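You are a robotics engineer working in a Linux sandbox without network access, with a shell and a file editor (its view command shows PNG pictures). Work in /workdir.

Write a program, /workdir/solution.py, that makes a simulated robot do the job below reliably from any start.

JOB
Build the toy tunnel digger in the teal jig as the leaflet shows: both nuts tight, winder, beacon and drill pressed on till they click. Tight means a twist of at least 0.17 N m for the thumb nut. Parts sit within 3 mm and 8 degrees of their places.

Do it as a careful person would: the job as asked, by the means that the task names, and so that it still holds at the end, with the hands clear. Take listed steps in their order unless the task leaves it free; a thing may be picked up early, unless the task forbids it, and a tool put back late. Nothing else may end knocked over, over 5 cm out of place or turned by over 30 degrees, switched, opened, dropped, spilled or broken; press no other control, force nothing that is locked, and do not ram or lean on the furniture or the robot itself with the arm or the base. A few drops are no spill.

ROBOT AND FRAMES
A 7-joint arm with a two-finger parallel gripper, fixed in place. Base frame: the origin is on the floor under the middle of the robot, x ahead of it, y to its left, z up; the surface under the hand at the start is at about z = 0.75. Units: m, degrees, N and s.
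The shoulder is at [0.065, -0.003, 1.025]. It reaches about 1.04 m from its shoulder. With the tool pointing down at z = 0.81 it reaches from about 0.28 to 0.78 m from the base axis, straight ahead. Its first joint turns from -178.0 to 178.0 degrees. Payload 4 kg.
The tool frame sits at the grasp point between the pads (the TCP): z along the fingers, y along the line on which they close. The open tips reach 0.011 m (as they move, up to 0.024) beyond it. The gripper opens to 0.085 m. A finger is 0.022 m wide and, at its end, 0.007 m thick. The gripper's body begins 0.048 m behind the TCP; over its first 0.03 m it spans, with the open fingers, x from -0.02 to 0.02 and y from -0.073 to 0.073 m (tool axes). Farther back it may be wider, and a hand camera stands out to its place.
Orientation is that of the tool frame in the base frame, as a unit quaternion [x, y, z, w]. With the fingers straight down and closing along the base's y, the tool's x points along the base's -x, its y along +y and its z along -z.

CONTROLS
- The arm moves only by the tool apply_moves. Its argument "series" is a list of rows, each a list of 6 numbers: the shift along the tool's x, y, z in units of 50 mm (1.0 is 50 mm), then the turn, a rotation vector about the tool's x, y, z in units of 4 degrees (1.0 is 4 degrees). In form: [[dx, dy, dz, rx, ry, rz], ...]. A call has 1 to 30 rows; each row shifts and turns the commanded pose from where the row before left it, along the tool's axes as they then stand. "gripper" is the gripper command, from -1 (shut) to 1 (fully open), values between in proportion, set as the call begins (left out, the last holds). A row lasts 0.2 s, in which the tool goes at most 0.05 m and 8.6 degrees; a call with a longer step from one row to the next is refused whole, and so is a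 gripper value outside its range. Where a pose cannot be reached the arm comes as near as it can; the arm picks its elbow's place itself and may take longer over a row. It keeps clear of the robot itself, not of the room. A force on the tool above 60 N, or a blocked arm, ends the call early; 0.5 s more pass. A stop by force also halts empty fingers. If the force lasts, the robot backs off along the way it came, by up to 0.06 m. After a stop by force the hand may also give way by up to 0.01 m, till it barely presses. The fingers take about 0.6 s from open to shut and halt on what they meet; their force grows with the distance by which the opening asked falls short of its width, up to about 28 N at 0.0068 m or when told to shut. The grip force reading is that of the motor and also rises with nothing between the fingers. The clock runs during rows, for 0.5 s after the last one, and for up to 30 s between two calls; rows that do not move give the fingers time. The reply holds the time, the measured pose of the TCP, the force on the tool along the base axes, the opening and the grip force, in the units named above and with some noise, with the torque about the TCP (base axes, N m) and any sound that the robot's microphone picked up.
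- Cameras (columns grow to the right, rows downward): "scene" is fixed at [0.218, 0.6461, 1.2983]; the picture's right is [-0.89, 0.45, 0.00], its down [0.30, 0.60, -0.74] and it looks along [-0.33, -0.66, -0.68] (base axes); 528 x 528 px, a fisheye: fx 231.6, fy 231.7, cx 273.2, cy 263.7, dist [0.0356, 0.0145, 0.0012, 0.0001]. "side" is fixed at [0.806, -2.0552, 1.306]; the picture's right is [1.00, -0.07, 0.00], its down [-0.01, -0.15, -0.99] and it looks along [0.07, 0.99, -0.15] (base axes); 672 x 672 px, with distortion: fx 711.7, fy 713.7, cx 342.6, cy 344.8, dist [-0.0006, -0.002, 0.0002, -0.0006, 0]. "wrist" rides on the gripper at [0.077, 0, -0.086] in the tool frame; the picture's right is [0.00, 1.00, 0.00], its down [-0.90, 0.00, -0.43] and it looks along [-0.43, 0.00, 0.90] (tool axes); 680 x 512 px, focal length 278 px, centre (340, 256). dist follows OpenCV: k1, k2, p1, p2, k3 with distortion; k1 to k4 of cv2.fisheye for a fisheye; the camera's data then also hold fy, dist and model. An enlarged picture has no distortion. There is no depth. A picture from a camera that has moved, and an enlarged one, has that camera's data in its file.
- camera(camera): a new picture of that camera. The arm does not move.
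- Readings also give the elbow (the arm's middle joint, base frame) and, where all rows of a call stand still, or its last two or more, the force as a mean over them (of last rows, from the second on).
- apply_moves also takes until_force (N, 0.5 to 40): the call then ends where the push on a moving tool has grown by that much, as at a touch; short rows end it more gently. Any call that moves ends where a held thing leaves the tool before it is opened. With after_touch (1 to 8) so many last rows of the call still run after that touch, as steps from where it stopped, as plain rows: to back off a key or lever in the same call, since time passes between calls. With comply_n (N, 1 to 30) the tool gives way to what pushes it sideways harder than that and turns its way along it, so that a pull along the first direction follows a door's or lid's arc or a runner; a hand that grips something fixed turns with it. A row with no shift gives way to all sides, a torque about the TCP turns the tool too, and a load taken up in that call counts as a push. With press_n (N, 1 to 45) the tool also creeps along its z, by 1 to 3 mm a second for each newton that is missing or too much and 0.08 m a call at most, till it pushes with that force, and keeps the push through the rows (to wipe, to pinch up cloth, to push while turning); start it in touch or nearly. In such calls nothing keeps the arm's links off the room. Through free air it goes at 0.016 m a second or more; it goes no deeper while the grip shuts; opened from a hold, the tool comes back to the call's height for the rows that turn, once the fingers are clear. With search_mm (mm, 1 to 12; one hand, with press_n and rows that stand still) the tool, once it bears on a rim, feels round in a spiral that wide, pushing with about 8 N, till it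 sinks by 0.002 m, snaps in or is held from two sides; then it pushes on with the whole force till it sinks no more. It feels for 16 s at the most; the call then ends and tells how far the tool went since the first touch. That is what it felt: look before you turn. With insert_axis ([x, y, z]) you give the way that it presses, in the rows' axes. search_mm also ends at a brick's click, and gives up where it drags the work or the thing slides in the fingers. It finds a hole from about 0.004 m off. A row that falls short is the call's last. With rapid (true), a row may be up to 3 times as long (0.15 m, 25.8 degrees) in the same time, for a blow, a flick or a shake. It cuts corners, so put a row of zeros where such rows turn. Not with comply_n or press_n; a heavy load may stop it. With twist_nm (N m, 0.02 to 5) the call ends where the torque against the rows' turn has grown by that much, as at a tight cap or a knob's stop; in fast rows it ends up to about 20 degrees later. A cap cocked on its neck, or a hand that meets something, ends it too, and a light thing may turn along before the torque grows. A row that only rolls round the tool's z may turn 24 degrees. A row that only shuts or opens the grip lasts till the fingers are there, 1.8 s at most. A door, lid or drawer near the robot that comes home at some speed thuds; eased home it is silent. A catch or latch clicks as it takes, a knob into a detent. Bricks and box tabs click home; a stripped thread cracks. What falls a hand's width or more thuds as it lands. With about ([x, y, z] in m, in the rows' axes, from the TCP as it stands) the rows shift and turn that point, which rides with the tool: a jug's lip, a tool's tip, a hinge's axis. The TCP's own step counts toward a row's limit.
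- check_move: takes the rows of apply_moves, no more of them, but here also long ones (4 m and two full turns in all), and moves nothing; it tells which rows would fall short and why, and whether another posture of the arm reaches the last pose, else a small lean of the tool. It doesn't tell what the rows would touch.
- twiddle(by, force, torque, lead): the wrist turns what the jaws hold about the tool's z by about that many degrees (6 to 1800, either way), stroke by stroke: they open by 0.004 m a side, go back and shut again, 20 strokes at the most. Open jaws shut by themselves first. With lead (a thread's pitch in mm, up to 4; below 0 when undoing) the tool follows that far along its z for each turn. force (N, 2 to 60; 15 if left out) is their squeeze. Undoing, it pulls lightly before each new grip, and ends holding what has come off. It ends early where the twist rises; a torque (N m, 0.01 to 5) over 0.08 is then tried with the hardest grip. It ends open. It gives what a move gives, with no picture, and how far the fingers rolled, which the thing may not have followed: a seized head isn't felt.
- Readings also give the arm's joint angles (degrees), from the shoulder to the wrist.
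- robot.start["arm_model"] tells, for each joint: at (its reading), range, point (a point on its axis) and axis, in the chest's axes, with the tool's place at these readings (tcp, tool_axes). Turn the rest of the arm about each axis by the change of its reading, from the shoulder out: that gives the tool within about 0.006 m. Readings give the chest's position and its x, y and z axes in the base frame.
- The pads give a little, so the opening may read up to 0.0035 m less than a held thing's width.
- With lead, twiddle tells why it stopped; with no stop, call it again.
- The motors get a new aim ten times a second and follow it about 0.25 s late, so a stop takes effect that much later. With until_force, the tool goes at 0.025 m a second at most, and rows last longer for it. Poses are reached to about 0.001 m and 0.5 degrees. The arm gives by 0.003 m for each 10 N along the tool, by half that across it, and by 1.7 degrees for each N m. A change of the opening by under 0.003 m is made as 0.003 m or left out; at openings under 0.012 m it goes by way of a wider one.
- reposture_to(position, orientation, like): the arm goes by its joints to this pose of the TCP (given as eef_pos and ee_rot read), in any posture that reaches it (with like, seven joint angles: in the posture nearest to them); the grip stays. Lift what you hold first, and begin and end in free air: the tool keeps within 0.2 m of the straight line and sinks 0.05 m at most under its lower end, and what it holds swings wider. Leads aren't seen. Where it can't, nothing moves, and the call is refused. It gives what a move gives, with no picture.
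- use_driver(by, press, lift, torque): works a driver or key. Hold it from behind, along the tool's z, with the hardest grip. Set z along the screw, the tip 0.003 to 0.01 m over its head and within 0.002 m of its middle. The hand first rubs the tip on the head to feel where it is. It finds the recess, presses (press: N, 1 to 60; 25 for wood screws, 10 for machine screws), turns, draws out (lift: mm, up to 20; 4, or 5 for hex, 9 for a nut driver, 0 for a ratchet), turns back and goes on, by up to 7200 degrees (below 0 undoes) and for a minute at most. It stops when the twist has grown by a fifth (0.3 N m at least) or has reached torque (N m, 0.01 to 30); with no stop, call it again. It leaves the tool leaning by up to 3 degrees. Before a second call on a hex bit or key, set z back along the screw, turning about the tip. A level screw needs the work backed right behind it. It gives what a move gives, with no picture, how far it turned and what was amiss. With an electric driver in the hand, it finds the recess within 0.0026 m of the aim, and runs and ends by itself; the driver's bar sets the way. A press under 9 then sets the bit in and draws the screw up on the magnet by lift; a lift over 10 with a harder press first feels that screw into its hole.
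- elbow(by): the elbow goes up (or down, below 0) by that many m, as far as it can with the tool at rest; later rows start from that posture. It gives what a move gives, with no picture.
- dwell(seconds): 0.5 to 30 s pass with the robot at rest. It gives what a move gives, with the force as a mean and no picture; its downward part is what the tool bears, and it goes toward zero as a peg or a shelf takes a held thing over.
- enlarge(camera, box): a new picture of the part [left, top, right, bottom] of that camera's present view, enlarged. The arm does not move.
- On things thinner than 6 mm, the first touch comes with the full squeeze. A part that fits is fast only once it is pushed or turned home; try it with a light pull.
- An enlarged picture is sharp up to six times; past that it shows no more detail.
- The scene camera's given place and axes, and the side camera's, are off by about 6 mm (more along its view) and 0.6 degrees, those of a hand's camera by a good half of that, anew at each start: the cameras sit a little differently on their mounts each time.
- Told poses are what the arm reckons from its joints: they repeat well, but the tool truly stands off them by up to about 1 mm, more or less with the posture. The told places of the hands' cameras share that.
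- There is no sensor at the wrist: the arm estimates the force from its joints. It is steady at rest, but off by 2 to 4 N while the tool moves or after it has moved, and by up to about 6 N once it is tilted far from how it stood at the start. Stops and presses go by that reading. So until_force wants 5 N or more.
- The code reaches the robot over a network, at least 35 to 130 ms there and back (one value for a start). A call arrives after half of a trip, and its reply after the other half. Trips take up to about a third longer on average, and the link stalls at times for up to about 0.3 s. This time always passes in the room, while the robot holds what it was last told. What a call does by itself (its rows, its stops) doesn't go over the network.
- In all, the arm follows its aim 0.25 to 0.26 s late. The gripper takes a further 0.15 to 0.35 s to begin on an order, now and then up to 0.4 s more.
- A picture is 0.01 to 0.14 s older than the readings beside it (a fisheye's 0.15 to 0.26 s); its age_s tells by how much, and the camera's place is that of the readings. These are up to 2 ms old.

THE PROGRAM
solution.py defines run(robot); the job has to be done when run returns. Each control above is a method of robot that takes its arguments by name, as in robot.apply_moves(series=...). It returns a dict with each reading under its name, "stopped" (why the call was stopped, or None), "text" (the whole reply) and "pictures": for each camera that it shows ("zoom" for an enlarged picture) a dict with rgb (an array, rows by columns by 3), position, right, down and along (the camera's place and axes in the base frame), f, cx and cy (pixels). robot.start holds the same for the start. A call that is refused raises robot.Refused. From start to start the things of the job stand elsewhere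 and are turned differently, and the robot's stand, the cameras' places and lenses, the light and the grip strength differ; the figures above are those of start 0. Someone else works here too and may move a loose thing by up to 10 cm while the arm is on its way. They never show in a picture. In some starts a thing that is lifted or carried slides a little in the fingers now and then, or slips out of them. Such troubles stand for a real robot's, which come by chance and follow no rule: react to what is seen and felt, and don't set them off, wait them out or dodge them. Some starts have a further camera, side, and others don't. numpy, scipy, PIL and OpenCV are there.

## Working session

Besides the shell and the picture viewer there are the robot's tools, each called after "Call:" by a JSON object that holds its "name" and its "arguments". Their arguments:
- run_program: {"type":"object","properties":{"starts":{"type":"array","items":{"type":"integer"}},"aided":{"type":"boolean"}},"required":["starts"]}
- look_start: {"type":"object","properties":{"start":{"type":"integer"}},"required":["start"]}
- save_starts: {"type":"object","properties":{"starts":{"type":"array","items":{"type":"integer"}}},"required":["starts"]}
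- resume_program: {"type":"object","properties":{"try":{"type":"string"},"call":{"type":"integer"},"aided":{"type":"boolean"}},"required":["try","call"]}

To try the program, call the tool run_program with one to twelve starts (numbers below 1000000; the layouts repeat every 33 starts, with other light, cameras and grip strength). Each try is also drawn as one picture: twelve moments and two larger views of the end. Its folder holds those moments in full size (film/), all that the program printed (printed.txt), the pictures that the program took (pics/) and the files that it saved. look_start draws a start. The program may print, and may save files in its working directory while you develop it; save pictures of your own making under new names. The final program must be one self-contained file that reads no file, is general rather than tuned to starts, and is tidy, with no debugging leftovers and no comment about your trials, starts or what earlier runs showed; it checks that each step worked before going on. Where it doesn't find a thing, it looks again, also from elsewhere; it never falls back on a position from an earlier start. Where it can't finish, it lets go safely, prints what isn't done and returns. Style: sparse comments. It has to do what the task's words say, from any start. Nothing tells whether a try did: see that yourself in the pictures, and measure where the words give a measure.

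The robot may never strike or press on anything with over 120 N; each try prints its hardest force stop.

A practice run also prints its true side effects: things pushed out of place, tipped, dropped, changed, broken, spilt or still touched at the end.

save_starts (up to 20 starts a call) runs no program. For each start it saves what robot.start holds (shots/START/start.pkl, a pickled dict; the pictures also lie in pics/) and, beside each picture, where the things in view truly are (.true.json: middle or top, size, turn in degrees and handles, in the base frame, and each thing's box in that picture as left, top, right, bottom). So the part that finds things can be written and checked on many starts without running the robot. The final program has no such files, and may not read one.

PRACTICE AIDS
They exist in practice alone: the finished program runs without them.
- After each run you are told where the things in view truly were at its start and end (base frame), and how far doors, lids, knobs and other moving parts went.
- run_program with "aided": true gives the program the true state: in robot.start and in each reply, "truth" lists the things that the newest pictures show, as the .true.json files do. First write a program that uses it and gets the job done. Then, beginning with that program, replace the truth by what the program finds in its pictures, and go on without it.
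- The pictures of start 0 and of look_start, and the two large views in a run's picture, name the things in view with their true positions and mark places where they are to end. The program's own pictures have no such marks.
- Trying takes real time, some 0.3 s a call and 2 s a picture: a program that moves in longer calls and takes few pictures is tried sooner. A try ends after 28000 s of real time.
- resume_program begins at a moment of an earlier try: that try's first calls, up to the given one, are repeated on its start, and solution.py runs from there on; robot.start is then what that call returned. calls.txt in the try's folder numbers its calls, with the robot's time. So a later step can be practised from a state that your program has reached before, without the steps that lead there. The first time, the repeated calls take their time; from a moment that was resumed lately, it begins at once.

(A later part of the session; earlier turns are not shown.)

```bash
cd /workdir/dev && cat s2_models.py s3_vision.py
```

```text
# ---------------------------------------------------------------- the hand, the jig and the parts

def finger_reach(width):
    return (np.sqrt(57.15 ** 2 - (width / MM / 2 - 5.5) ** 2) - 32.9) * MM


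@functools.cache
def hand_at(mm, camera):
    y, z = mm / 2, finger_reach(mm * MM) / MM
    finger = [box((-11, 11), (y, y + 7), (z - 38, z)),
              prism([(y + 7, z - 3), (y + 11, z - 8), (y + 15, z - 36), (y + 7, z - 36)], (-8, 8), 0),
              prism([(y + 5, z - 36), (y + 16, z - 36), (y + 33, z - 50), (y + 33, z - 62), (y / 3 + 46, -102), (20, -102)],
                    (-14, 14), 0),
              prism([(y + 4, z - 42), (y + 10, z - 38), (y + 19, z - 44), (20, -86), (6, -86)], (-19.5, 19.5), 0)]
    body = [box((-20, 20), (-37, 37), (-80, -52)), rod(44, (-350, -76), n=12), box((-58, 0), (-18, 18), (-120, -76))]
    if camera:
        body += [box((30, 102), (-16, 16), (-130, -94)), box((30, 76), (-47, 47), (-168, -130))]
    return Shape(paint('black', *mirrored(finger, 1), *body), pitch=3, skin=30)


def hand_shape(width, camera=True):
    return hand_at(int(round(width / MM)), camera)


def block(x, y, z):
    return Shape(paint('wood', box(x, y, z) / MM), pitch=60, skin=400)


@functools.cache
def bulk(shape):
    return block(*zip(shape.lo, shape.hi)) if len(shape.solids) > 1 else shape


def peg_shape(r, height):
    return Shape(paint('steel', rod(r, (-2, height), tip=0.42 * r, n=16)), [ring(0.58 * r, height, n=16)], pitch=0.5, skin=1)


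def jig_shape():
    ends = prism([(10, 96), (36.9, 96), (40.2, 98.5), (40.2, 100), (10, 100)], (-19.9, 19.9), 1)
    sides = prism([(28.9, 10), (28.9, 33.7), (30.9, 37.2), (35.9, 37.2), (35.9, 10)], (-24.8, 24.8), 0)
    return Shape(paint('teal', box((-94.8, 94.8), (-23.9, 23.9), (10, 28.1)), *mirrored([ends], 0), *mirrored([sides], 1))
                 + paint('steel', box((-114.4, 114.4), (-54.2, 54.2), (0, 10))))


def leaflet_shape():
    return Shape(paint('white', prism([(0, 0), (150, 260), (240, 0)], (-210, 210), 0)), pitch=5, skin=20)


def chassis_shape():
    walls = [prism([(10.4, a), (29.5 - 1.3 * p, a), (29.5, a + p), (29.5, b - q), (29.5 - 1.3 * q, b), (10.4, b)], (25.1, 28), 1)
             for a, b, p, q in ((-95, -69.8, 0, 1.9), (-62.2, 62.2, 1.9, 1.9), (69.8, 95, 1.9, 0))]
    walls += [box((-95, 95), (25.1, 28), (3, 10.4)), box((-52, -28), (16.8, 19.2), (3, 10.5))]
    body = [box((-95, 95), (-28, 28), (0, 3)), *mirrored([box((92.1, 95), (-25.1, 25.1), (3, 29.5))], 0)]
    body += [box(x, (-12, 12), (3, 10.5)) for x in ((-61.2, -58.8), (-21.2, -18.8))]
    for x in ((56.1, 59.1), (82.1, 85.1)):
        body.append(box(x, (-12, 12), (3, 33.6)))
        walls.append(prism([(4.5, 33.6), (4.5, 38.6), (6.5, 41.6), (12, 41.6), (12, 33.6)], x, 0))
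    studs = ((-82, 69), (0, 69), (33, 35.8))
    return Shape(paint('black', *body, *mirrored(walls, 1), *[rod(5.5, (3, 19.6), (x, 0), n=16) for x, _ in studs])
                 + paint('steel', *[rod(3, (19.6, top), (x, 0), tip=1.3, n=16) for x, top in studs]))


def axle_shape():
    wheel = lathe([(25.8, 31.1), (26.9, 32.6), (26.9, 42), (25.8, 43.5)], axis=1, n=32)
    return Shape(paint('black', *mirrored([wheel], 1)) + paint('steel', rod(3, (-31.1, 31.1), axis=1, n=16)))


def motor_shape():
    return Shape(paint('white', box((-18, 18), (-16, 16), (0, 44.7), 1.5)) + paint('steel', rod(2.5, (44.7, 65), tip=1, n=16)),
                 [ring(10.6, 16 * side, (24.3, 0), 1, side) for side in (-1, 1)])


def gear_shape(colour, teeth, r, hub):
    half = [(r - 2.8, -2.4), (r, -0.6), (r, 0.6), (r - 2.8, 2.4)]
    pair = prism(half + [(-a, b) for a, b in half], (0, 6), 2)
    return Shape(paint(colour, *[pair @ rot(EZ, 360 * k / teeth) for k in range(teeth // 2)], rod(hub, (6, 22))), [ring(3.5, 22)])


def shaft_shape():
    return Shape(paint('green', rod(11, (-44, -34), axis=0), rod(7, (-26, -5), axis=0), rod(10, (25, 28.5), axis=0),
                       rod(7, (28.5, 44), axis=0, tip=1.2)) + paint('steel', rod(4, (-34, 25), axis=0, n=16)))


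def rest_shape():
    posts = [box(x, y, z) for x in ((-32.4, -28.8), (3, 6.6)) for y, z in (((0, 12), (7.5, 18)), ((4.3, 12), (18, 26.5)))]
    return Shape(paint('wood', box((-45, 14), (-20, 20), (0, 7.5)), *mirrored(posts, 1)))


def shell_shape():
    side = [box((-95, 95), (6.4, 28), (0, 12)), box((42.8, 69.2), (13.2, 17.6), (25.4, 31.2)),
            rod(4, (25.4, 40), (19, 18.5), tip=1.2)]
    return Shape(paint('yellow', box((-95, 95), (-28, 28), (12, 25.4)), box((-95, -92), (-6.4, 6.4), (0, 12)), *mirrored(side, 1),
                       *[box(x, (-17.6, 17.6), (25.4, 31.2)) for x in ((38.4, 42.8), (69.2, 73.6))]),
                 [ring(r, 25.4, (x, 0)) for x, r in ((-82, 3.8), (-40, 4.55), (0, 3.8))])


def winder_shape():
    half = [(15.7, 5), (22.8, 14.9), (30.2, 14.9), (32.5, 12.2)]
    wing = prism(half + [(a, -b) for a, b in half], (-2.4, 2.4), 1)
    return Shape(paint('steel', rod(9, (0, 3.5)), rod(7, (3.5, 15.7)), wing))


def seat_shape():
    return Shape(paint('red', box((-12, 12), (-12, 12), (0, 14.2), 0.9), box((-12, -6), (-12, 12), (0, 30.2), 0.9)))


def cab_shape():
    side = [box((19.3, 22), (-22, 19.3), (0, 15.8)), box((16.3, 22), (16.3, 22), (15.8, 37.1))]
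    return Shape(paint('orange', box((-22, 22), (-22, 22), (37.1, 41.7), 0.5), rod(3, (41.7, 48), tip=1, n=16),
                       *[p @ rot(EZ, 90 * k) for p in side for k in range(4)]))


def pipe_shape():
    return Shape(paint('grey', rod(8.5, (0, 3)), rod(7, (3, 46))), [ring(4.55, 46)])


def nut_shape():
    return Shape(paint('yellow', rod(12.4, (0, 14))), [ring(3.25, 14), ring(4.2, 0, side=-1)])


def beacon_shape():
    return Shape(paint('blue', lathe([(9, 0), (9, 14), (7, 18), (3, 20)])))


def drill_shape():
    return Shape(paint('brown', lathe([(40.5, 0), (2.5, 97.7)], axis=0, n=6) @ rot(EX, 30)))


# ---------------------------------------------------------------- pictures

TOLD_MOUNT = pose((0.0769, 0, -0.0865), np.array([[0, -0.90277, -0.43013], [1, 0, 0], [0, -0.43013, 0.90277]]))
# hue, its tolerance, least saturation
HUES = {'teal': (183, 22, 0.22), 'blue': (218, 22, 0.3), 'green': (128, 30, 0.3), 'yellow': (47, 13, 0.5),
        'orange': (22, 13, 0.5), 'red': (3, 14, 0.35), 'brown': (10, 40, 0.12), 'wood': (35, 15, 0.3)}
PLAIN = ('white', 'grey', 'steel')


def nudge(T, d, about):
    """T shifted by d[:3] and turned by d[3:] (radians) about a point."""
    R = Rotation.from_rotvec(d[3:]).as_matrix()
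    return pose(about + R @ (T[:3, 3] - about) + d[:3], R @ T[:3, :3])


def some(k, most):
    return k[np.linspace(0, len(k) - 1, min(most, len(k))).astype(int)]


def sample(image, px):
    return cv2.remap(image, np.asarray(px, np.float32), None, cv2.INTER_NEAREST)


def packed(px):
    """Pixel places as single numbers that can be added."""
    return np.int32(np.rint(px).clip(-9000, 9000) @ [1, 65536])


def ramp(x, a, b):
    return np.clip((x - a) / (b - a), 0, 1)


class View:
    """A wrist camera picture with the tool's pose; the lens sits at eye.mount in the tool frame."""

    def __init__(self, picture, eye, width):
        axes = np.array([picture['right'], picture['down'], picture['along']], float).T
        self.tool = pose(picture['position'], Rotation.from_matrix(axes).as_matrix()) @ inv(TOLD_MOUNT)
        self.eye, self.width = eye, width
        self.f, self.centre = picture['f'], np.array([picture['cx'], picture['cy']]) - 0.5
        self.rgb = np.asarray(picture['rgb'])
        self.size = np.array(self.rgb.shape[1::-1])

    @property
    def cam(self):
        return self.tool @ self.eye.mount

    def project(self, pts):
        q = apply(inv(self.cam), pts)
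        return self.centre + self.f * q[..., :2] / np.maximum(q[..., 2:], 1e-3)

    def inside(self, px, border=3):
        fits = (px >= border) & (px <= self.size - 1 - border)
        return fits[..., 0] & fits[..., 1]

    def scale(self, point):
        """Pixels per metre at a point."""
        return self.f / max(apply(inv(self.cam), point)[2], 0.03)

    def on_level(self, px, z):
        ray = np.concatenate([(px - self.centre) / self.f, np.ones_like(px[..., :1])], -1) @ self.cam[:3, :3].T
        return self.cam[:3, 3] + ray * (z - self.cam[2, 3]) / np.minimum(ray[..., 2:], -1e-3)

    @functools.lru_cache(6)
    def smooth(self, sigma):
        return cv2.GaussianBlur(np.float32(self.rgb), (0, 0), sigma)

    def grain(self):
        return np.median(np.abs(self.rgb - self.smooth(1.0))[::3, ::3]) + 0.25

    @functools.lru_cache(18)
    def colour(self, name):
        """How well each pixel suits a colour, from 0 to 1."""
        h, s, v = cv2.split(cv2.cvtColor(self.smooth(1.4) / self.eye.white, cv2.COLOR_RGB2HSV))
        v = v / np.percentile(v[::8, ::8], 85)
        if name in HUES:
            hue, wide, least = HUES[name]
            suits = ramp(np.abs(wrap(h - hue)), wide * 1.3, wide * 0.8) * ramp(s, least * 0.7, least * 1.1)
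            if name == 'brown':
                return suits * ramp(v, 0.75, 0.6) * ramp(s, 0.7, 0.55)
            return suits * ramp(s * v, 0.04, 0.08)
        low, high = {'black': (-1, 0.45), 'grey': (0.15, 0.9), 'white': (0.35, 9), 'steel': (0.05, 9)}[name]
        return ramp(s * v, 0.3, 0.15) * ramp(v, low, low + 0.1) * ramp(v, high + 0.1, high - 0.1)

    def lines(self):
        """Thin edges; each pixel holds the cosine and sine of twice the edge's angle, weighted by its clearness."""
        img = self.smooth(1.3)
        gx, gy, wx, wy = [cv2.Sobel(i, -1, *d, scale=0.125) for i in (img, self.smooth(4.0)) for d in ((1, 0), (0, 1))]
        thin = cv2.Canny(np.int16(gx * 64), np.int16(gy * 64), 8, 8, L2gradient=True) > 0
        xx, yy, xy, wide, light = [cv2.transform(g, np.ones((1, 3))) for g in (gx * gx, gy * gy, gx * gy, wx * gx + wy * gy, img)]
        floor = (0.6 * self.grain + 0.3 + 0.006 * light) ** 4
        power = xx + yy + 1e-6
        return np.dstack([xx - yy, 2 * xy]) * (thin * ramp(wide / power, 0.8, 0.55) * power / (power ** 2 + floor))[..., None]

    @functools.lru_cache(12)
    def directions(self, blur):
        """The thin edges spread by blur pixels, as vectors of length up to 1."""
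        field = cv2.GaussianBlur(self.lines, (0, 0), blur) * float(2.5 * blur)
        return field / np.maximum(cv2.magnitude(*cv2.split(field)), 1)[..., None]

    def apart_from(self, known):
        """The same view without the edges that known things account for."""
        view, keep = copy.copy(self), np.ones(self.size[::-1], np.uint8)
        for thing in known:
            for point, px in zip(*self.edges(*thing, [other for other in known if other is not thing])[:2]):
                cv2.circle(keep, tuple(map(int, px.round())), int(0.8 * MM * self.scale(point) + 1), 0, -1)
        view.lines = self.lines * keep[..., None]
        return view

    def showing(self, shape, T, local, others):
        """Which of the shape's own points lie in the picture with nothing in front of them."""
        pts, lens = apply(T, local), self.cam[:3, 3]
        k = np.flatnonzero(self.inside(self.project(pts)))
        for solid, place, grow in [(shape, T, -0.15), (hand_shape(self.width, False), self.tool, 0.5), *[(*o, 0.3) for o in others]]:
            back = inv(place)
            k = k[~solid.hides(apply(back, pts[k]), apply(back, lens), grow * MM)]
        return k

    def edges(self, shape, T, others=(), most=2500):
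        """Points on the shape's edges that should show, with their places and normals in the picture."""
        k = shape.facing_edges(apply(inv(T), self.cam[:3, 3]))
        k = some(k[self.inside(self.project(apply(T, shape.edge[k])))], most)
        k = k[self.showing(shape, T, shape.edge[k], others)]
        pts = apply(T, shape.edge[k])
        px = self.project(pts)
        run = unit(self.project(pts + 1e-4 * shape.tangent[k] @ T[:3, :3].T) - px)
        return pts, px, np.c_[-run[:, 1], run[:, 0]]

    def offsets(self, px, normal, reach):
        """How far along each normal the clearest nearby edge lies, in pixels, and how clear it is (0 to 1)."""
        step = max(1.0, reach / 8)
        s = np.arange(-int(reach / step) - 2, int(reach / step) + 3) * step
        img = self.smooth(0.7 * 2.0 ** np.round(np.log2(step)))
        run = np.c_[normal[:, 1], -normal[:, 0]]
        lines = [(px + run * t * step)[:, None] + normal[:, None] * s[:, None] for t in (-2, -1, 0, 1, 2)]
        strip = np.mean([cv2.remap(img, line.astype(np.float32), None, cv2.INTER_LINEAR, borderMode=cv2.BORDER_REPLICATE)
                         for line in lines], 0)
        rise = np.linalg.norm(strip[:, 2:] - strip[:, :-2], axis=2) / 2
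        floor = 1.5 * self.grain / step + 0.5 + 0.015 * strip[:, 2:-2].mean(2)
        mid = rise[:, 1:-1]
        clear = mid ** 2 / (mid ** 2 + floor ** 2) * (mid >= rise[:, 2:]) * (mid >= rise[:, :-2])
        i = np.argmax(clear * mid ** 0.3 * np.exp(-(s[2:-2] / reach) ** 2), axis=1)
        rows = np.arange(len(px))
        a, b, c = rise[rows, i], rise[rows, i + 1], rise[rows, i + 2]
        return s[i + 2] + step * np.clip((a - c) / (2 * np.minimum(a - 2 * b + c, -1e-6)), -0.5, 0.5), clear[rows, i]

    def measure(self, shape, T, reach, others=()):
        """Edge points, the direction in which each is measured, its miss in metres and its weight."""
        pts, px, normal = self.edges(shape, T, others)
        if len(pts) < 3:
            return pts[:0], pts[:0], np.zeros(0), np.zeros(0)
        scale = self.scale(pts.mean(0))
        reach = max(reach * scale, 2.0)
        miss, clear = self.offsets(px, normal, reach)
        q = apply(inv(self.cam), pts)
        way = np.c_[normal, -(normal * q[:, :2]).sum(1) / q[:, 2]] @ self.cam[:3, :3].T
        trust = min(1, 200 / len(pts)) / 6 / max(0.12 * MM, reach / scale / 5) ** 2
        return pts, way, miss * q[:, 2] / self.f, trust * clear * np.clip(1 - (miss / reach) ** 2, 0, 1) ** 2

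    def scan(self, shape, T, shifts, blur, others=(), most=200):
        """How well edges and colours agree with the shape under each shift, and how many edge points show."""
        pts, px, normal = self.edges(shape, T, others, most)
        skin = self.showing(shape, T, shape.skin[:min(most, 600)], others)
        if len(pts) < 8:
            return np.zeros(len(shifts)), 0
        middle = pts.mean(0)
        moved = packed(self.project(middle + shifts) - self.project(middle))[:, None]

        def under(image, points):
            places = (moved + packed(points))[..., None].view(np.int16)
            return cv2.remap(image, places, None, cv2.INTER_NEAREST).reshape(len(shifts), -1)
        blur = 2.0 ** (np.round(2 * np.log2(max(blur * self.scale(middle), 1.2))) / 2)
        edges = under(self.directions(blur), px) @ np.complex64((normal @ [1, 1j]) ** 2).view(np.float32) / len(px)
        spots, names = self.project(apply(T, shape.skin[skin])), shape.skin_colour[skin]
        colours = sum(under(self.colour(name), spots[names == name]).sum(1) for name in set(names))
        return np.maximum(edges, 0) * (0.15 + 0.85 * (colours + 0.7) / (len(skin) + 1)), len(pts)


def fit(views, shape, T, slack, others=(), axes=np.eye(3), reaches=(2.5, 1.5, 1, 0.6, 0.4), about=None, prior=None):
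    """The pose at which the shape's edges lie best on the pictures'; slack (mm, degrees, along axes) ties it to the prior."""
    prior = T if prior is None else prior
    about = apply(prior, shape.middle) if about is None else about
    pivot = apply(inv(prior), about)
    spread = np.kron(np.eye(2), axes) * np.r_[np.array(slack[:3]) * MM, np.radians(slack[3:])].clip(1e-6)
    tie = inv(spread @ spread.T)
    for reach in reaches:
        centre = apply(T, pivot)
        H, b = tie.copy(), -tie @ np.r_[centre - about, np.radians(rotvec(T[:3, :3] @ prior[:3, :3].T))]
        for view in views:
            pts, way, miss, weight = view.measure(shape, T, reach * MM, others)
            J = np.c_[way, np.cross(pts - centre, way)]
            H += J.T @ (J * weight[:, None])
            b += J.T @ (weight * miss)
        T = nudge(T, np.linalg.solve(H, b), centre)
    return T


def agreement(views, shape, T, others=()):
    """How well the pictures show the shape at this pose (0 to 1), and on how many edge points that rests."""
    scores, counts = zip(*[view.scan(shape, T, np.zeros((1, 3)), 0.3 * MM, others, 2500) for view in views])
    return float(np.ravel(scores) @ counts) / max(sum(counts), 1), max(counts)


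def grid(half, step, axes=(EX, EY)):
    ticks = np.arange(-round(half / step), round(half / step) + 1) * step
    return np.array(list(itertools.product(ticks, repeat=len(axes)))) @ np.array(axes)


def best_of(views, shape, poses, shifts, blur, others=(), keep=1, most=200):
    """The best few of the poses, each under its best shift."""
    found = []
    for T in poses:
        scores, counts = zip(*[view.scan(shape, T, shifts, blur, others, most) for view in views])
        total = np.array(counts) @ np.array(scores) / (sum(counts) + 15)
        found.append((total.max(), shifted(T, shifts[total.argmax()])))
    return sorted(found, key=lambda f: -f[0])[:keep]


def turned(shape, T, angles, axis=EZ):
    return [nudge(T, np.r_[0, 0, 0, np.radians(a) * axis], apply(T, shape.middle)) for a in angles]


def covered(view, things):
    """A mask of the pixels that the hand and the given (shape, pose) pairs take up."""
    mask = np.zeros(view.size[::-1], np.uint8)
    for shape, T in [(hand_shape(view.width, False), view.tool), *things]:
        for solid in shape.solids:
            pts = apply(T, solid.pts)
            if apply(inv(view.cam), pts)[:, 2].min() > 0.01:
                cv2.fillConvexPoly(mask, cv2.convexHull(np.rint(view.project(pts)).astype(np.int32)), 1)
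    return cv2.dilate(mask, np.ones((7, 7))) > 0


def likely_spots(views, shape, area, height, known, most):
    """Places over an area (frame, corners) where the pictures show the shape's colour and nothing known accounts for it."""
    (frame, lo, hi), cell, colour = area, 0.003, shape.solids[0].colour
    x, y = np.meshgrid(np.arange(lo[0], hi[0], cell), np.arange(lo[1], hi[1], cell))
    pts = apply(frame, np.dstack([x, y, np.full_like(x, height)]))
    total, seen = np.zeros((*x.shape, 3), np.float32), np.zeros(x.shape)
    for view in views:
        px = view.project(pts)
        below = apply(inv(frame), view.on_level(px, frame[2, 3]))[..., :2]
        sign = (view.colour(colour) * ~covered(view, known))[..., None] * [1, 0, 0]
        if colour in PLAIN:
            sign = sign[..., :1] * np.dstack([np.linalg.norm(view.lines, axis=2), view.lines]) * 4
        fair = ((below > lo) & (below < hi)).all(2, keepdims=True)
        total += sample(cv2.blur(np.float32(sign), (5, 5)), px) * fair
        seen += view.inside(px)
    heap = cv2.GaussianBlur(total / np.maximum(seen, 1)[..., None], (0, 0), 0.35 * shape.radius / cell)
    heap = heap[..., 0] - 0.7 * np.hypot(heap[..., 1], heap[..., 2])
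    peaks = (heap >= cv2.dilate(heap, np.ones((int(0.8 * shape.radius / cell) + 2,) * 2))) & (heap > 0.012)
    return pts[peaks][np.argsort(-heap[peaks])[:most]]


def bench_edge(views, frame, outward, span, known, far=0.8):
    """How far from the frame's origin the light bench top ends in a direction."""
    distances, run = np.arange(0.1, far, 0.002), np.cross(EZ, outward)
    pts = distances[:, None, None] * outward + np.linspace(*span, 80)[:, None] * run
    steps = []
    for view in views:
        inner, outer = [view.project(apply(frame, pts + d * outward)) for d in (-0.004, 0.004)]
        free = view.smooth(1.0).mean(2) * ~covered(view, known)
        a, b = sample(free, inner), sample(free, outer)
        steps.append(np.ma.masked_where(a * b == 0, (a - b) / (a + b + 20)))
    steps = np.ma.hstack(steps)
    drop = np.array([np.percentile(row.compressed(), 25) if row.count() > 25 else 0 for row in steps])
    clear = np.flatnonzero(drop > max(0.04, 0.5 * drop.max()))
    return distances[clear[0]] + 0.003 if len(clear) else far


def seeing(views, shape, T, most):
    """The views that show the most of a shape, in the finest detail."""
    pts = apply(T, shape.skin[:40])
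    share = [v.inside(v.project(pts)).mean() ** 2 * v.scale(pts.mean(0)) ** 0.3 for v in views]
    return [views[k] for k in np.argsort(share)[::-1][:most] if share[k] > 0]


def settle(views, shape, T, spread, turn, others=(), about=None):
    """The shape's pose when it stands level with T, within spread (m) and turn (degrees) of it."""
    step, seen = max(spread / 10, 0.6 * MM), min(shape.radius, 0.06)
    count = int(np.radians(turn) * seen / (1.5 * step) + 0.5)
    _, T = best_of(views, shape, turned(shape, T, np.linspace(-turn, turn, 2 * count + 1) * (count > 0)), grid(spread, step), 0.6 * step, others)[0]
    return fit(views, shape, T, (3, 3, 0, 0, 0, turn), others, reaches=(step / MM + 0.7, 1, 0.6, 0.4), about=about)


def calibrate(eye, stands, shape, T):
    """Fits the camera's mount and a fixed shape's pose to groups of views, each taken in one posture of the arm."""
    seen = [(views, settle(views, shape, T, 0.025, 3)) for views in stands]
    seen = [(views, S) for views, S in seen if agreement(views, shape, S)[0] > 0.2]
    spread = np.r_[[20 * MM] * 2, 1.5 * MM, 1e-6, 1e-6, 0.1, [6 * MM] * 3, [0.01] * 3, ([0.4 * MM] * 3 + [0.001] * 3) * len(seen)]
    total = np.zeros(len(spread))
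    total[2] = T[2, 3] - BENCH
    total[6:12] = *(eye.mount - TOLD_MOUNT)[:3, 3], *np.radians(rotvec((eye.mount @ inv(TOLD_MOUNT))[:3, :3]))
    for k, (views, S) in enumerate(seen):
        lens, R = views[0].cam[:3, 3], S[:3, :3] @ T[:3, :3].T
        total[12 + 6 * k:18 + 6 * k] = *(S[:3, 3] - lens - R @ (T[:3, 3] - lens)), *np.radians(rotvec(R))
    for reach in (2.5, 2.5, 2, 1.5, 1, 0.7, 0.5, 0.4):
        H, b = np.diag(spread ** -2.0), -total / spread ** 2
        for k, (views, _) in enumerate(seen):
            own = slice(12 + 6 * k, 18 + 6 * k)
            for view in views:
                lens, R = view.cam[:3, 3], view.tool[:3, :3]
                pts, way, miss, weight = view.measure(shape, nudge(T, total[own], lens), reach * MM)
                J = np.zeros((len(pts), len(spread)))
                J[:, own] = np.c_[way, np.cross(pts - lens, way)]
                J[:, :12] = np.c_[way, np.cross(pts - T[:3, 3], way), -way @ R, -np.cross(pts - lens, way) @ R]
                H += J.T @ (J * weight[:, None])
                b += J.T @ (weight * miss)
        step = np.linalg.solve(H, b)
        total += step
        T, eye.mount = nudge(T, step[:6], T[:3, 3]), nudge(eye.mount, step[6:12], eye.mount[:3, 3])
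    return T
```

```bash
cd /workdir/dev && cat ed.py st.py lg.py && cat t8.py t4.py t14.py && grep -c "NOT SEATED" ../runs/024*/log.txt; grep -h "stroke" ../runs/024_start18/log.txt | tail -12
```

```text
def sub(f,a,b):
    s=open(f).read(); assert s.count(a)==1,(f,a,s.count(a)); open(f,'w').write(s.replace(a,b))
def cut(f,a,b,new):
    s=open(f).read(); i=s.index(a); j=s.index(b,i) if b else len(s); open(f,'w').write(s[:i]+new+s[j:])
import sys,glob,re,numpy as np
rows={}
ds=sorted(glob.glob(f'/workdir/runs/{sys.argv[1]}*'))
for d in ds:
    step=None
    for l in open(d+'/log.txt'):
        if '===' in l: step=l.split('step ')[1].split(' clock')[0]
        m=re.search(sys.argv[2],l)
        if m and step: rows.setdefault(step,{}).setdefault(d,[float(x) for x in m.groups()])
print(' '*13,*[d.split('start')[-1].ljust(5*len(next(iter(next(iter(rows.values())).values())))+1) for d in ds])
for s,r in rows.items():
    n=len(next(iter(r.values())))
    print(s.ljust(12),*[('|'+''.join('%5.1f'%x for x in r[d])) if d in r else '|'+' '*5*n for d in ds])
import sys,glob,re
# lg.py run: short digest of each start's log
for d in sorted(glob.glob(f'/workdir/runs/{sys.argv[1]}*')):
    L=open(d+'/log.txt').read().split('\n'); step=''; out=[]
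    for l in L:
        if '===' in l: step=l.split('step ')[1].split(' clock')[0]; last=l
        elif re.search('TROUBLE|SLID|DROPPED|NOT SEATED|Error|search |glide|not gripped|grope ',l) or (' plan ' in l and 'False' in l): out.append(f'   [{step}] '+l[:int(sys.argv[2]) if len(sys.argv)>2 else 130])
    print(d.split('/')[-1],last if step else ''); print('\n'.join(out[:int(sys.argv[3]) if len(sys.argv)>3 else 14]))
from t6 import *
from truth import truth
NAMES={'black chassis':'chassis','wheel axle':'axle','white motor':'motor','green shaft':'shaft','yellow shell':'shell','exhaust pipe':'pipe','red seat':'seat','orange cab':'cab','thumb nut':'nut','blue beacon':'beacon','silver winder':'winder','red gear':'red gear','blue gear':'blue gear'}
BASE=world('../runs/018_start0/state0.pkl')
def jig_of(s):
    p=pickle.load(open(f'/workdir/shots/{s}/start.pkl','rb'))['pictures']['scene']
    h,sa,v=cv2.split(cv2.cvtColor(p['rgb'].astype('f4')/255,cv2.COLOR_RGB2HSV))
    ys,xs=np.nonzero((abs(h-183)<20)&(sa>.3)&(v>.12))
    K=np.array([[p['f'],0,p['cx']],[0,p.get('fy',p['f']),p['cy']],[0,0,1.]])
    q=cv2.fisheye.undistortPoints(np.c_[xs,ys].astype('f8')[:,None],K,np.array(p['dist'],'f8'))[:,0]
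    ray=q[:,:1]*p['right']+q[:,1:]*np.array(p['down'])+p['along']; P=p['position']+ray*(0.778-p['position'][2])/ray[:,2:]
    c=np.mean([t['centre'] for t in truth(s)],0); P=P[np.linalg.norm(P-c,axis=1)<.35]
    P=P[np.linalg.norm(P-np.median(P,0),axis=1)<.15]
    (x,y),(a,b),ang=cv2.minAreaRect(P[:,:2].astype('f4')*1000)
    if a<b: ang+=90
    az=azimuth([x/1000,y/1000]); ang=45*round(np.mean([az-90+wrap(t['yaw']-az+90,180) for t in truth(s) if t['name']=='wheel axle'])/45); ang=-45 if s==17 else ang; P2=apply(flat(0,0,0,-ang),P); c=np.percentile(P2,[6,94],axis=0).mean(0); x,y,_=apply(flat(0,0,0,ang),c)*1000
    return flat(x/1000,y/1000,BENCH,ang),max(a,b)
def layout(s):
    w=BASE; J,L=jig_of(s); K=w.kinds
    w.things=w.things[:2]; w.jig.pose=J; w.things[1].pose=J@flat(.018,.098,0); w.fitted=[]; w.held=None
    w.area=J,np.array([-.389,-.235]),np.array([.7,.267]); w.walls=[(sh,J) for sh,_ in w.walls]
    for t in truth(s):
        n=NAMES[t['name']]; k=K[n]; T=flat(*t['centre'][:2],BENCH,t['yaw']-90*(n=='shaft'))@k.stands[0]
        w.things.append(Thing(n,k.shape,T,k))
        if n=='shaft': w.things.append(Thing('rest',REST,T@flat(0,0,-.022)))
    k=K['drill']; w.things.append(Thing('drill',k.shape,J@flat(.187,-.065,0,0)@k.stands[0],k))
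    return w,L
REST=rest_shape()
def solve(w,step,thing=None):
    thing=thing or min([t for t in w.things if t.name==step.name and t not in w.fitted],key=lambda t:gap(t.pose,w.home(step))[0])
    goal=w.site(thing,w.home(step),(step.entry+.015)*w.way_out(step)); out=[]
    for _ in range(5):
        try: p=w.plan(thing,goal)
        except Trouble: out.append('FAIL'); break
        out.append(round(float(p.cost),1)); thing.pose=p.target.pose
        if p.target is goal: break
    thing.pose=w.home(step); w.fitted.append(thing); return out
if __name__=='__main__':
  for s in map(int,sys.argv[1:]):
    w,L=layout(s); t=time.time()
    for _ in range(3):
        th,toy=w.hemmed_in(),w.finished_toy()
        if not th: break
        g=w.spots(th,toy)[0]; print(s,'hemmed',th.name,round(w.plan(th,g).cost,1),(inv(w.jig.pose)@g.pose)[:2,3]); th.pose=g.pose
    res=[(st.name,solve(w,st)) for st in STEPS]
    print(s,f'L{L:.0f} r{np.hypot(*(w.jig.pose[:2,3]-SHOULDER[:2])):.2f} y{yaw_of(w.jig.pose):.0f} t{time.time()-t:.0f}',*[f'{n}{o}' for n,o in res if len(o)>1 or o[0]=='FAIL' or o[0]>5.5],flush=True)
from dv import *
exec(open('tail.py').read().split('def run(')[0].replace("with open('log.txt', 'a') as o: print(CALLS[0], *[f(g(x)) for x in a], file=o)","print(*[f(g(x)) for x in a])"))
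import dv
dv.log=log; dv.extra=extra; dv.shot=lambda *a:None
class R: start=dict(eef_pos=[.3,.3,1],ee_rot=[0,1,0,0],gripper_width=.05,wrist_force=[0,0,0])
def world(f):
    w=Builder(R()); s=pickle.load(open(f,'rb')); s=s.get('state',s); restore(w,s); w.arm.tool=s['tool']; return w
if __name__=='__main__':
    w=world('../runs/016_start8/state16.pkl'); d=[t for t in w.things if t.name=='drill'][0]
    goal=w.site(d,w.named('shaft').pose@STEPS[16].place,0.04*w.jig.pose[:3,0]); src=w.site(d,d.pose)
    for i,g in enumerate(d.kind.grips):
        print(i,src.strains[i],src.stance(i).cost,goal.strains[i],goal.stance(i).cost, clearance(hand_shape(g.width+.014),g.tool,[(d.shape,np.eye(4))]))
from t9 import *
rng=np.random.default_rng(0)
for s in map(int,sys.argv[1:]):
    w,L=layout(s); res=[]
    for st in STEPS:
        th=min([t for t in w.loose() if t.name==st.name],key=lambda t:gap(t.pose,w.home(st))[0])
        if st.name in ('nut','cab','seat','red gear','blue gear','axle'):
            S=th.kind.stands[-1]
            for _ in range(50):
                T=flat(*(th.pose[:2,3]+rng.normal(0,.03,2)),BENCH,rng.uniform(0,360))@S
                if clearance(th.shape,T,w.known(th))>0.002: break
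            th.pose=T; t=time.time(); r=solve(w,st,th); res.append(f'{r} {time.time()-t:.0f}s')
            if "FAIL" in r: th.pose=w.home(st)
        else: th.pose=w.home(st); w.fitted.append(th)
    print(s,*res,flush=True)
../runs/024_start12/log.txt:0
../runs/024_start17/log.txt:0
../runs/024_start18/log.txt:0
../runs/024_start21/log.txt:0
../runs/024_start24/log.txt:0
../runs/024_start25/log.txt:0
../runs/024_start27/log.txt:0
../runs/024_start28/log.txt:0
../runs/024_start29/log.txt:0
../runs/024_start30/log.txt:0
../runs/024_start32/log.txt:0
../runs/024_start5/log.txt:0
313 stroke 12 32.66 h 0.109 at (-0.7 0.00 -1.10) w 25.00 F (2.00 -0.9 -1.10) (-0.25 -0.1 0.06) ()
319 stroke 13 6.68 h 0.0907 at (0.509 0.112 -0.051) w 25.00 F (-0.3 -0.9 0.2) (0.04 -0.19 -0.43) ()
325 stroke 14 12.32 h 0.0565 at (0.084 0.253 -0.151) w 24.60 F (-1.20 2.90 -0.6) (-0.11 0.00 -0.42) ()
405 stroke 0 5.92 h 6.18 at (-0.7 -0.5 -6.20) w 25.00 F (1.10 0.9 -0.6) (0.08 0.12 0.02) ()
411 stroke 1 6.69 h 6.16 at (-0.6 -0.2 -6.20) w 24.20 F (0.6 1.30 -0.3) (-0.12 -0.05 -0.19) ()
524 stroke 19 11.21 h 0.134 at (-0.495 -0.324 -0.051) w 23.80 F (-0.6 -0.1 -0.1) (-0.3 -0.06 -0.41) ()
530 stroke 20 24.90 h 0.0647 at (0.636 -0.311 0.049) w 24.20 F (-3.30 0.7 -0.3) (-0.46 -0.12 -0.3) ()
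536 stroke 21 33.58 h 0.00 at (-0.289 0.173 -0.651) w 24.20 F (0.2 2.10 -1.10) (-0.3 0.01 0.05) ()
```

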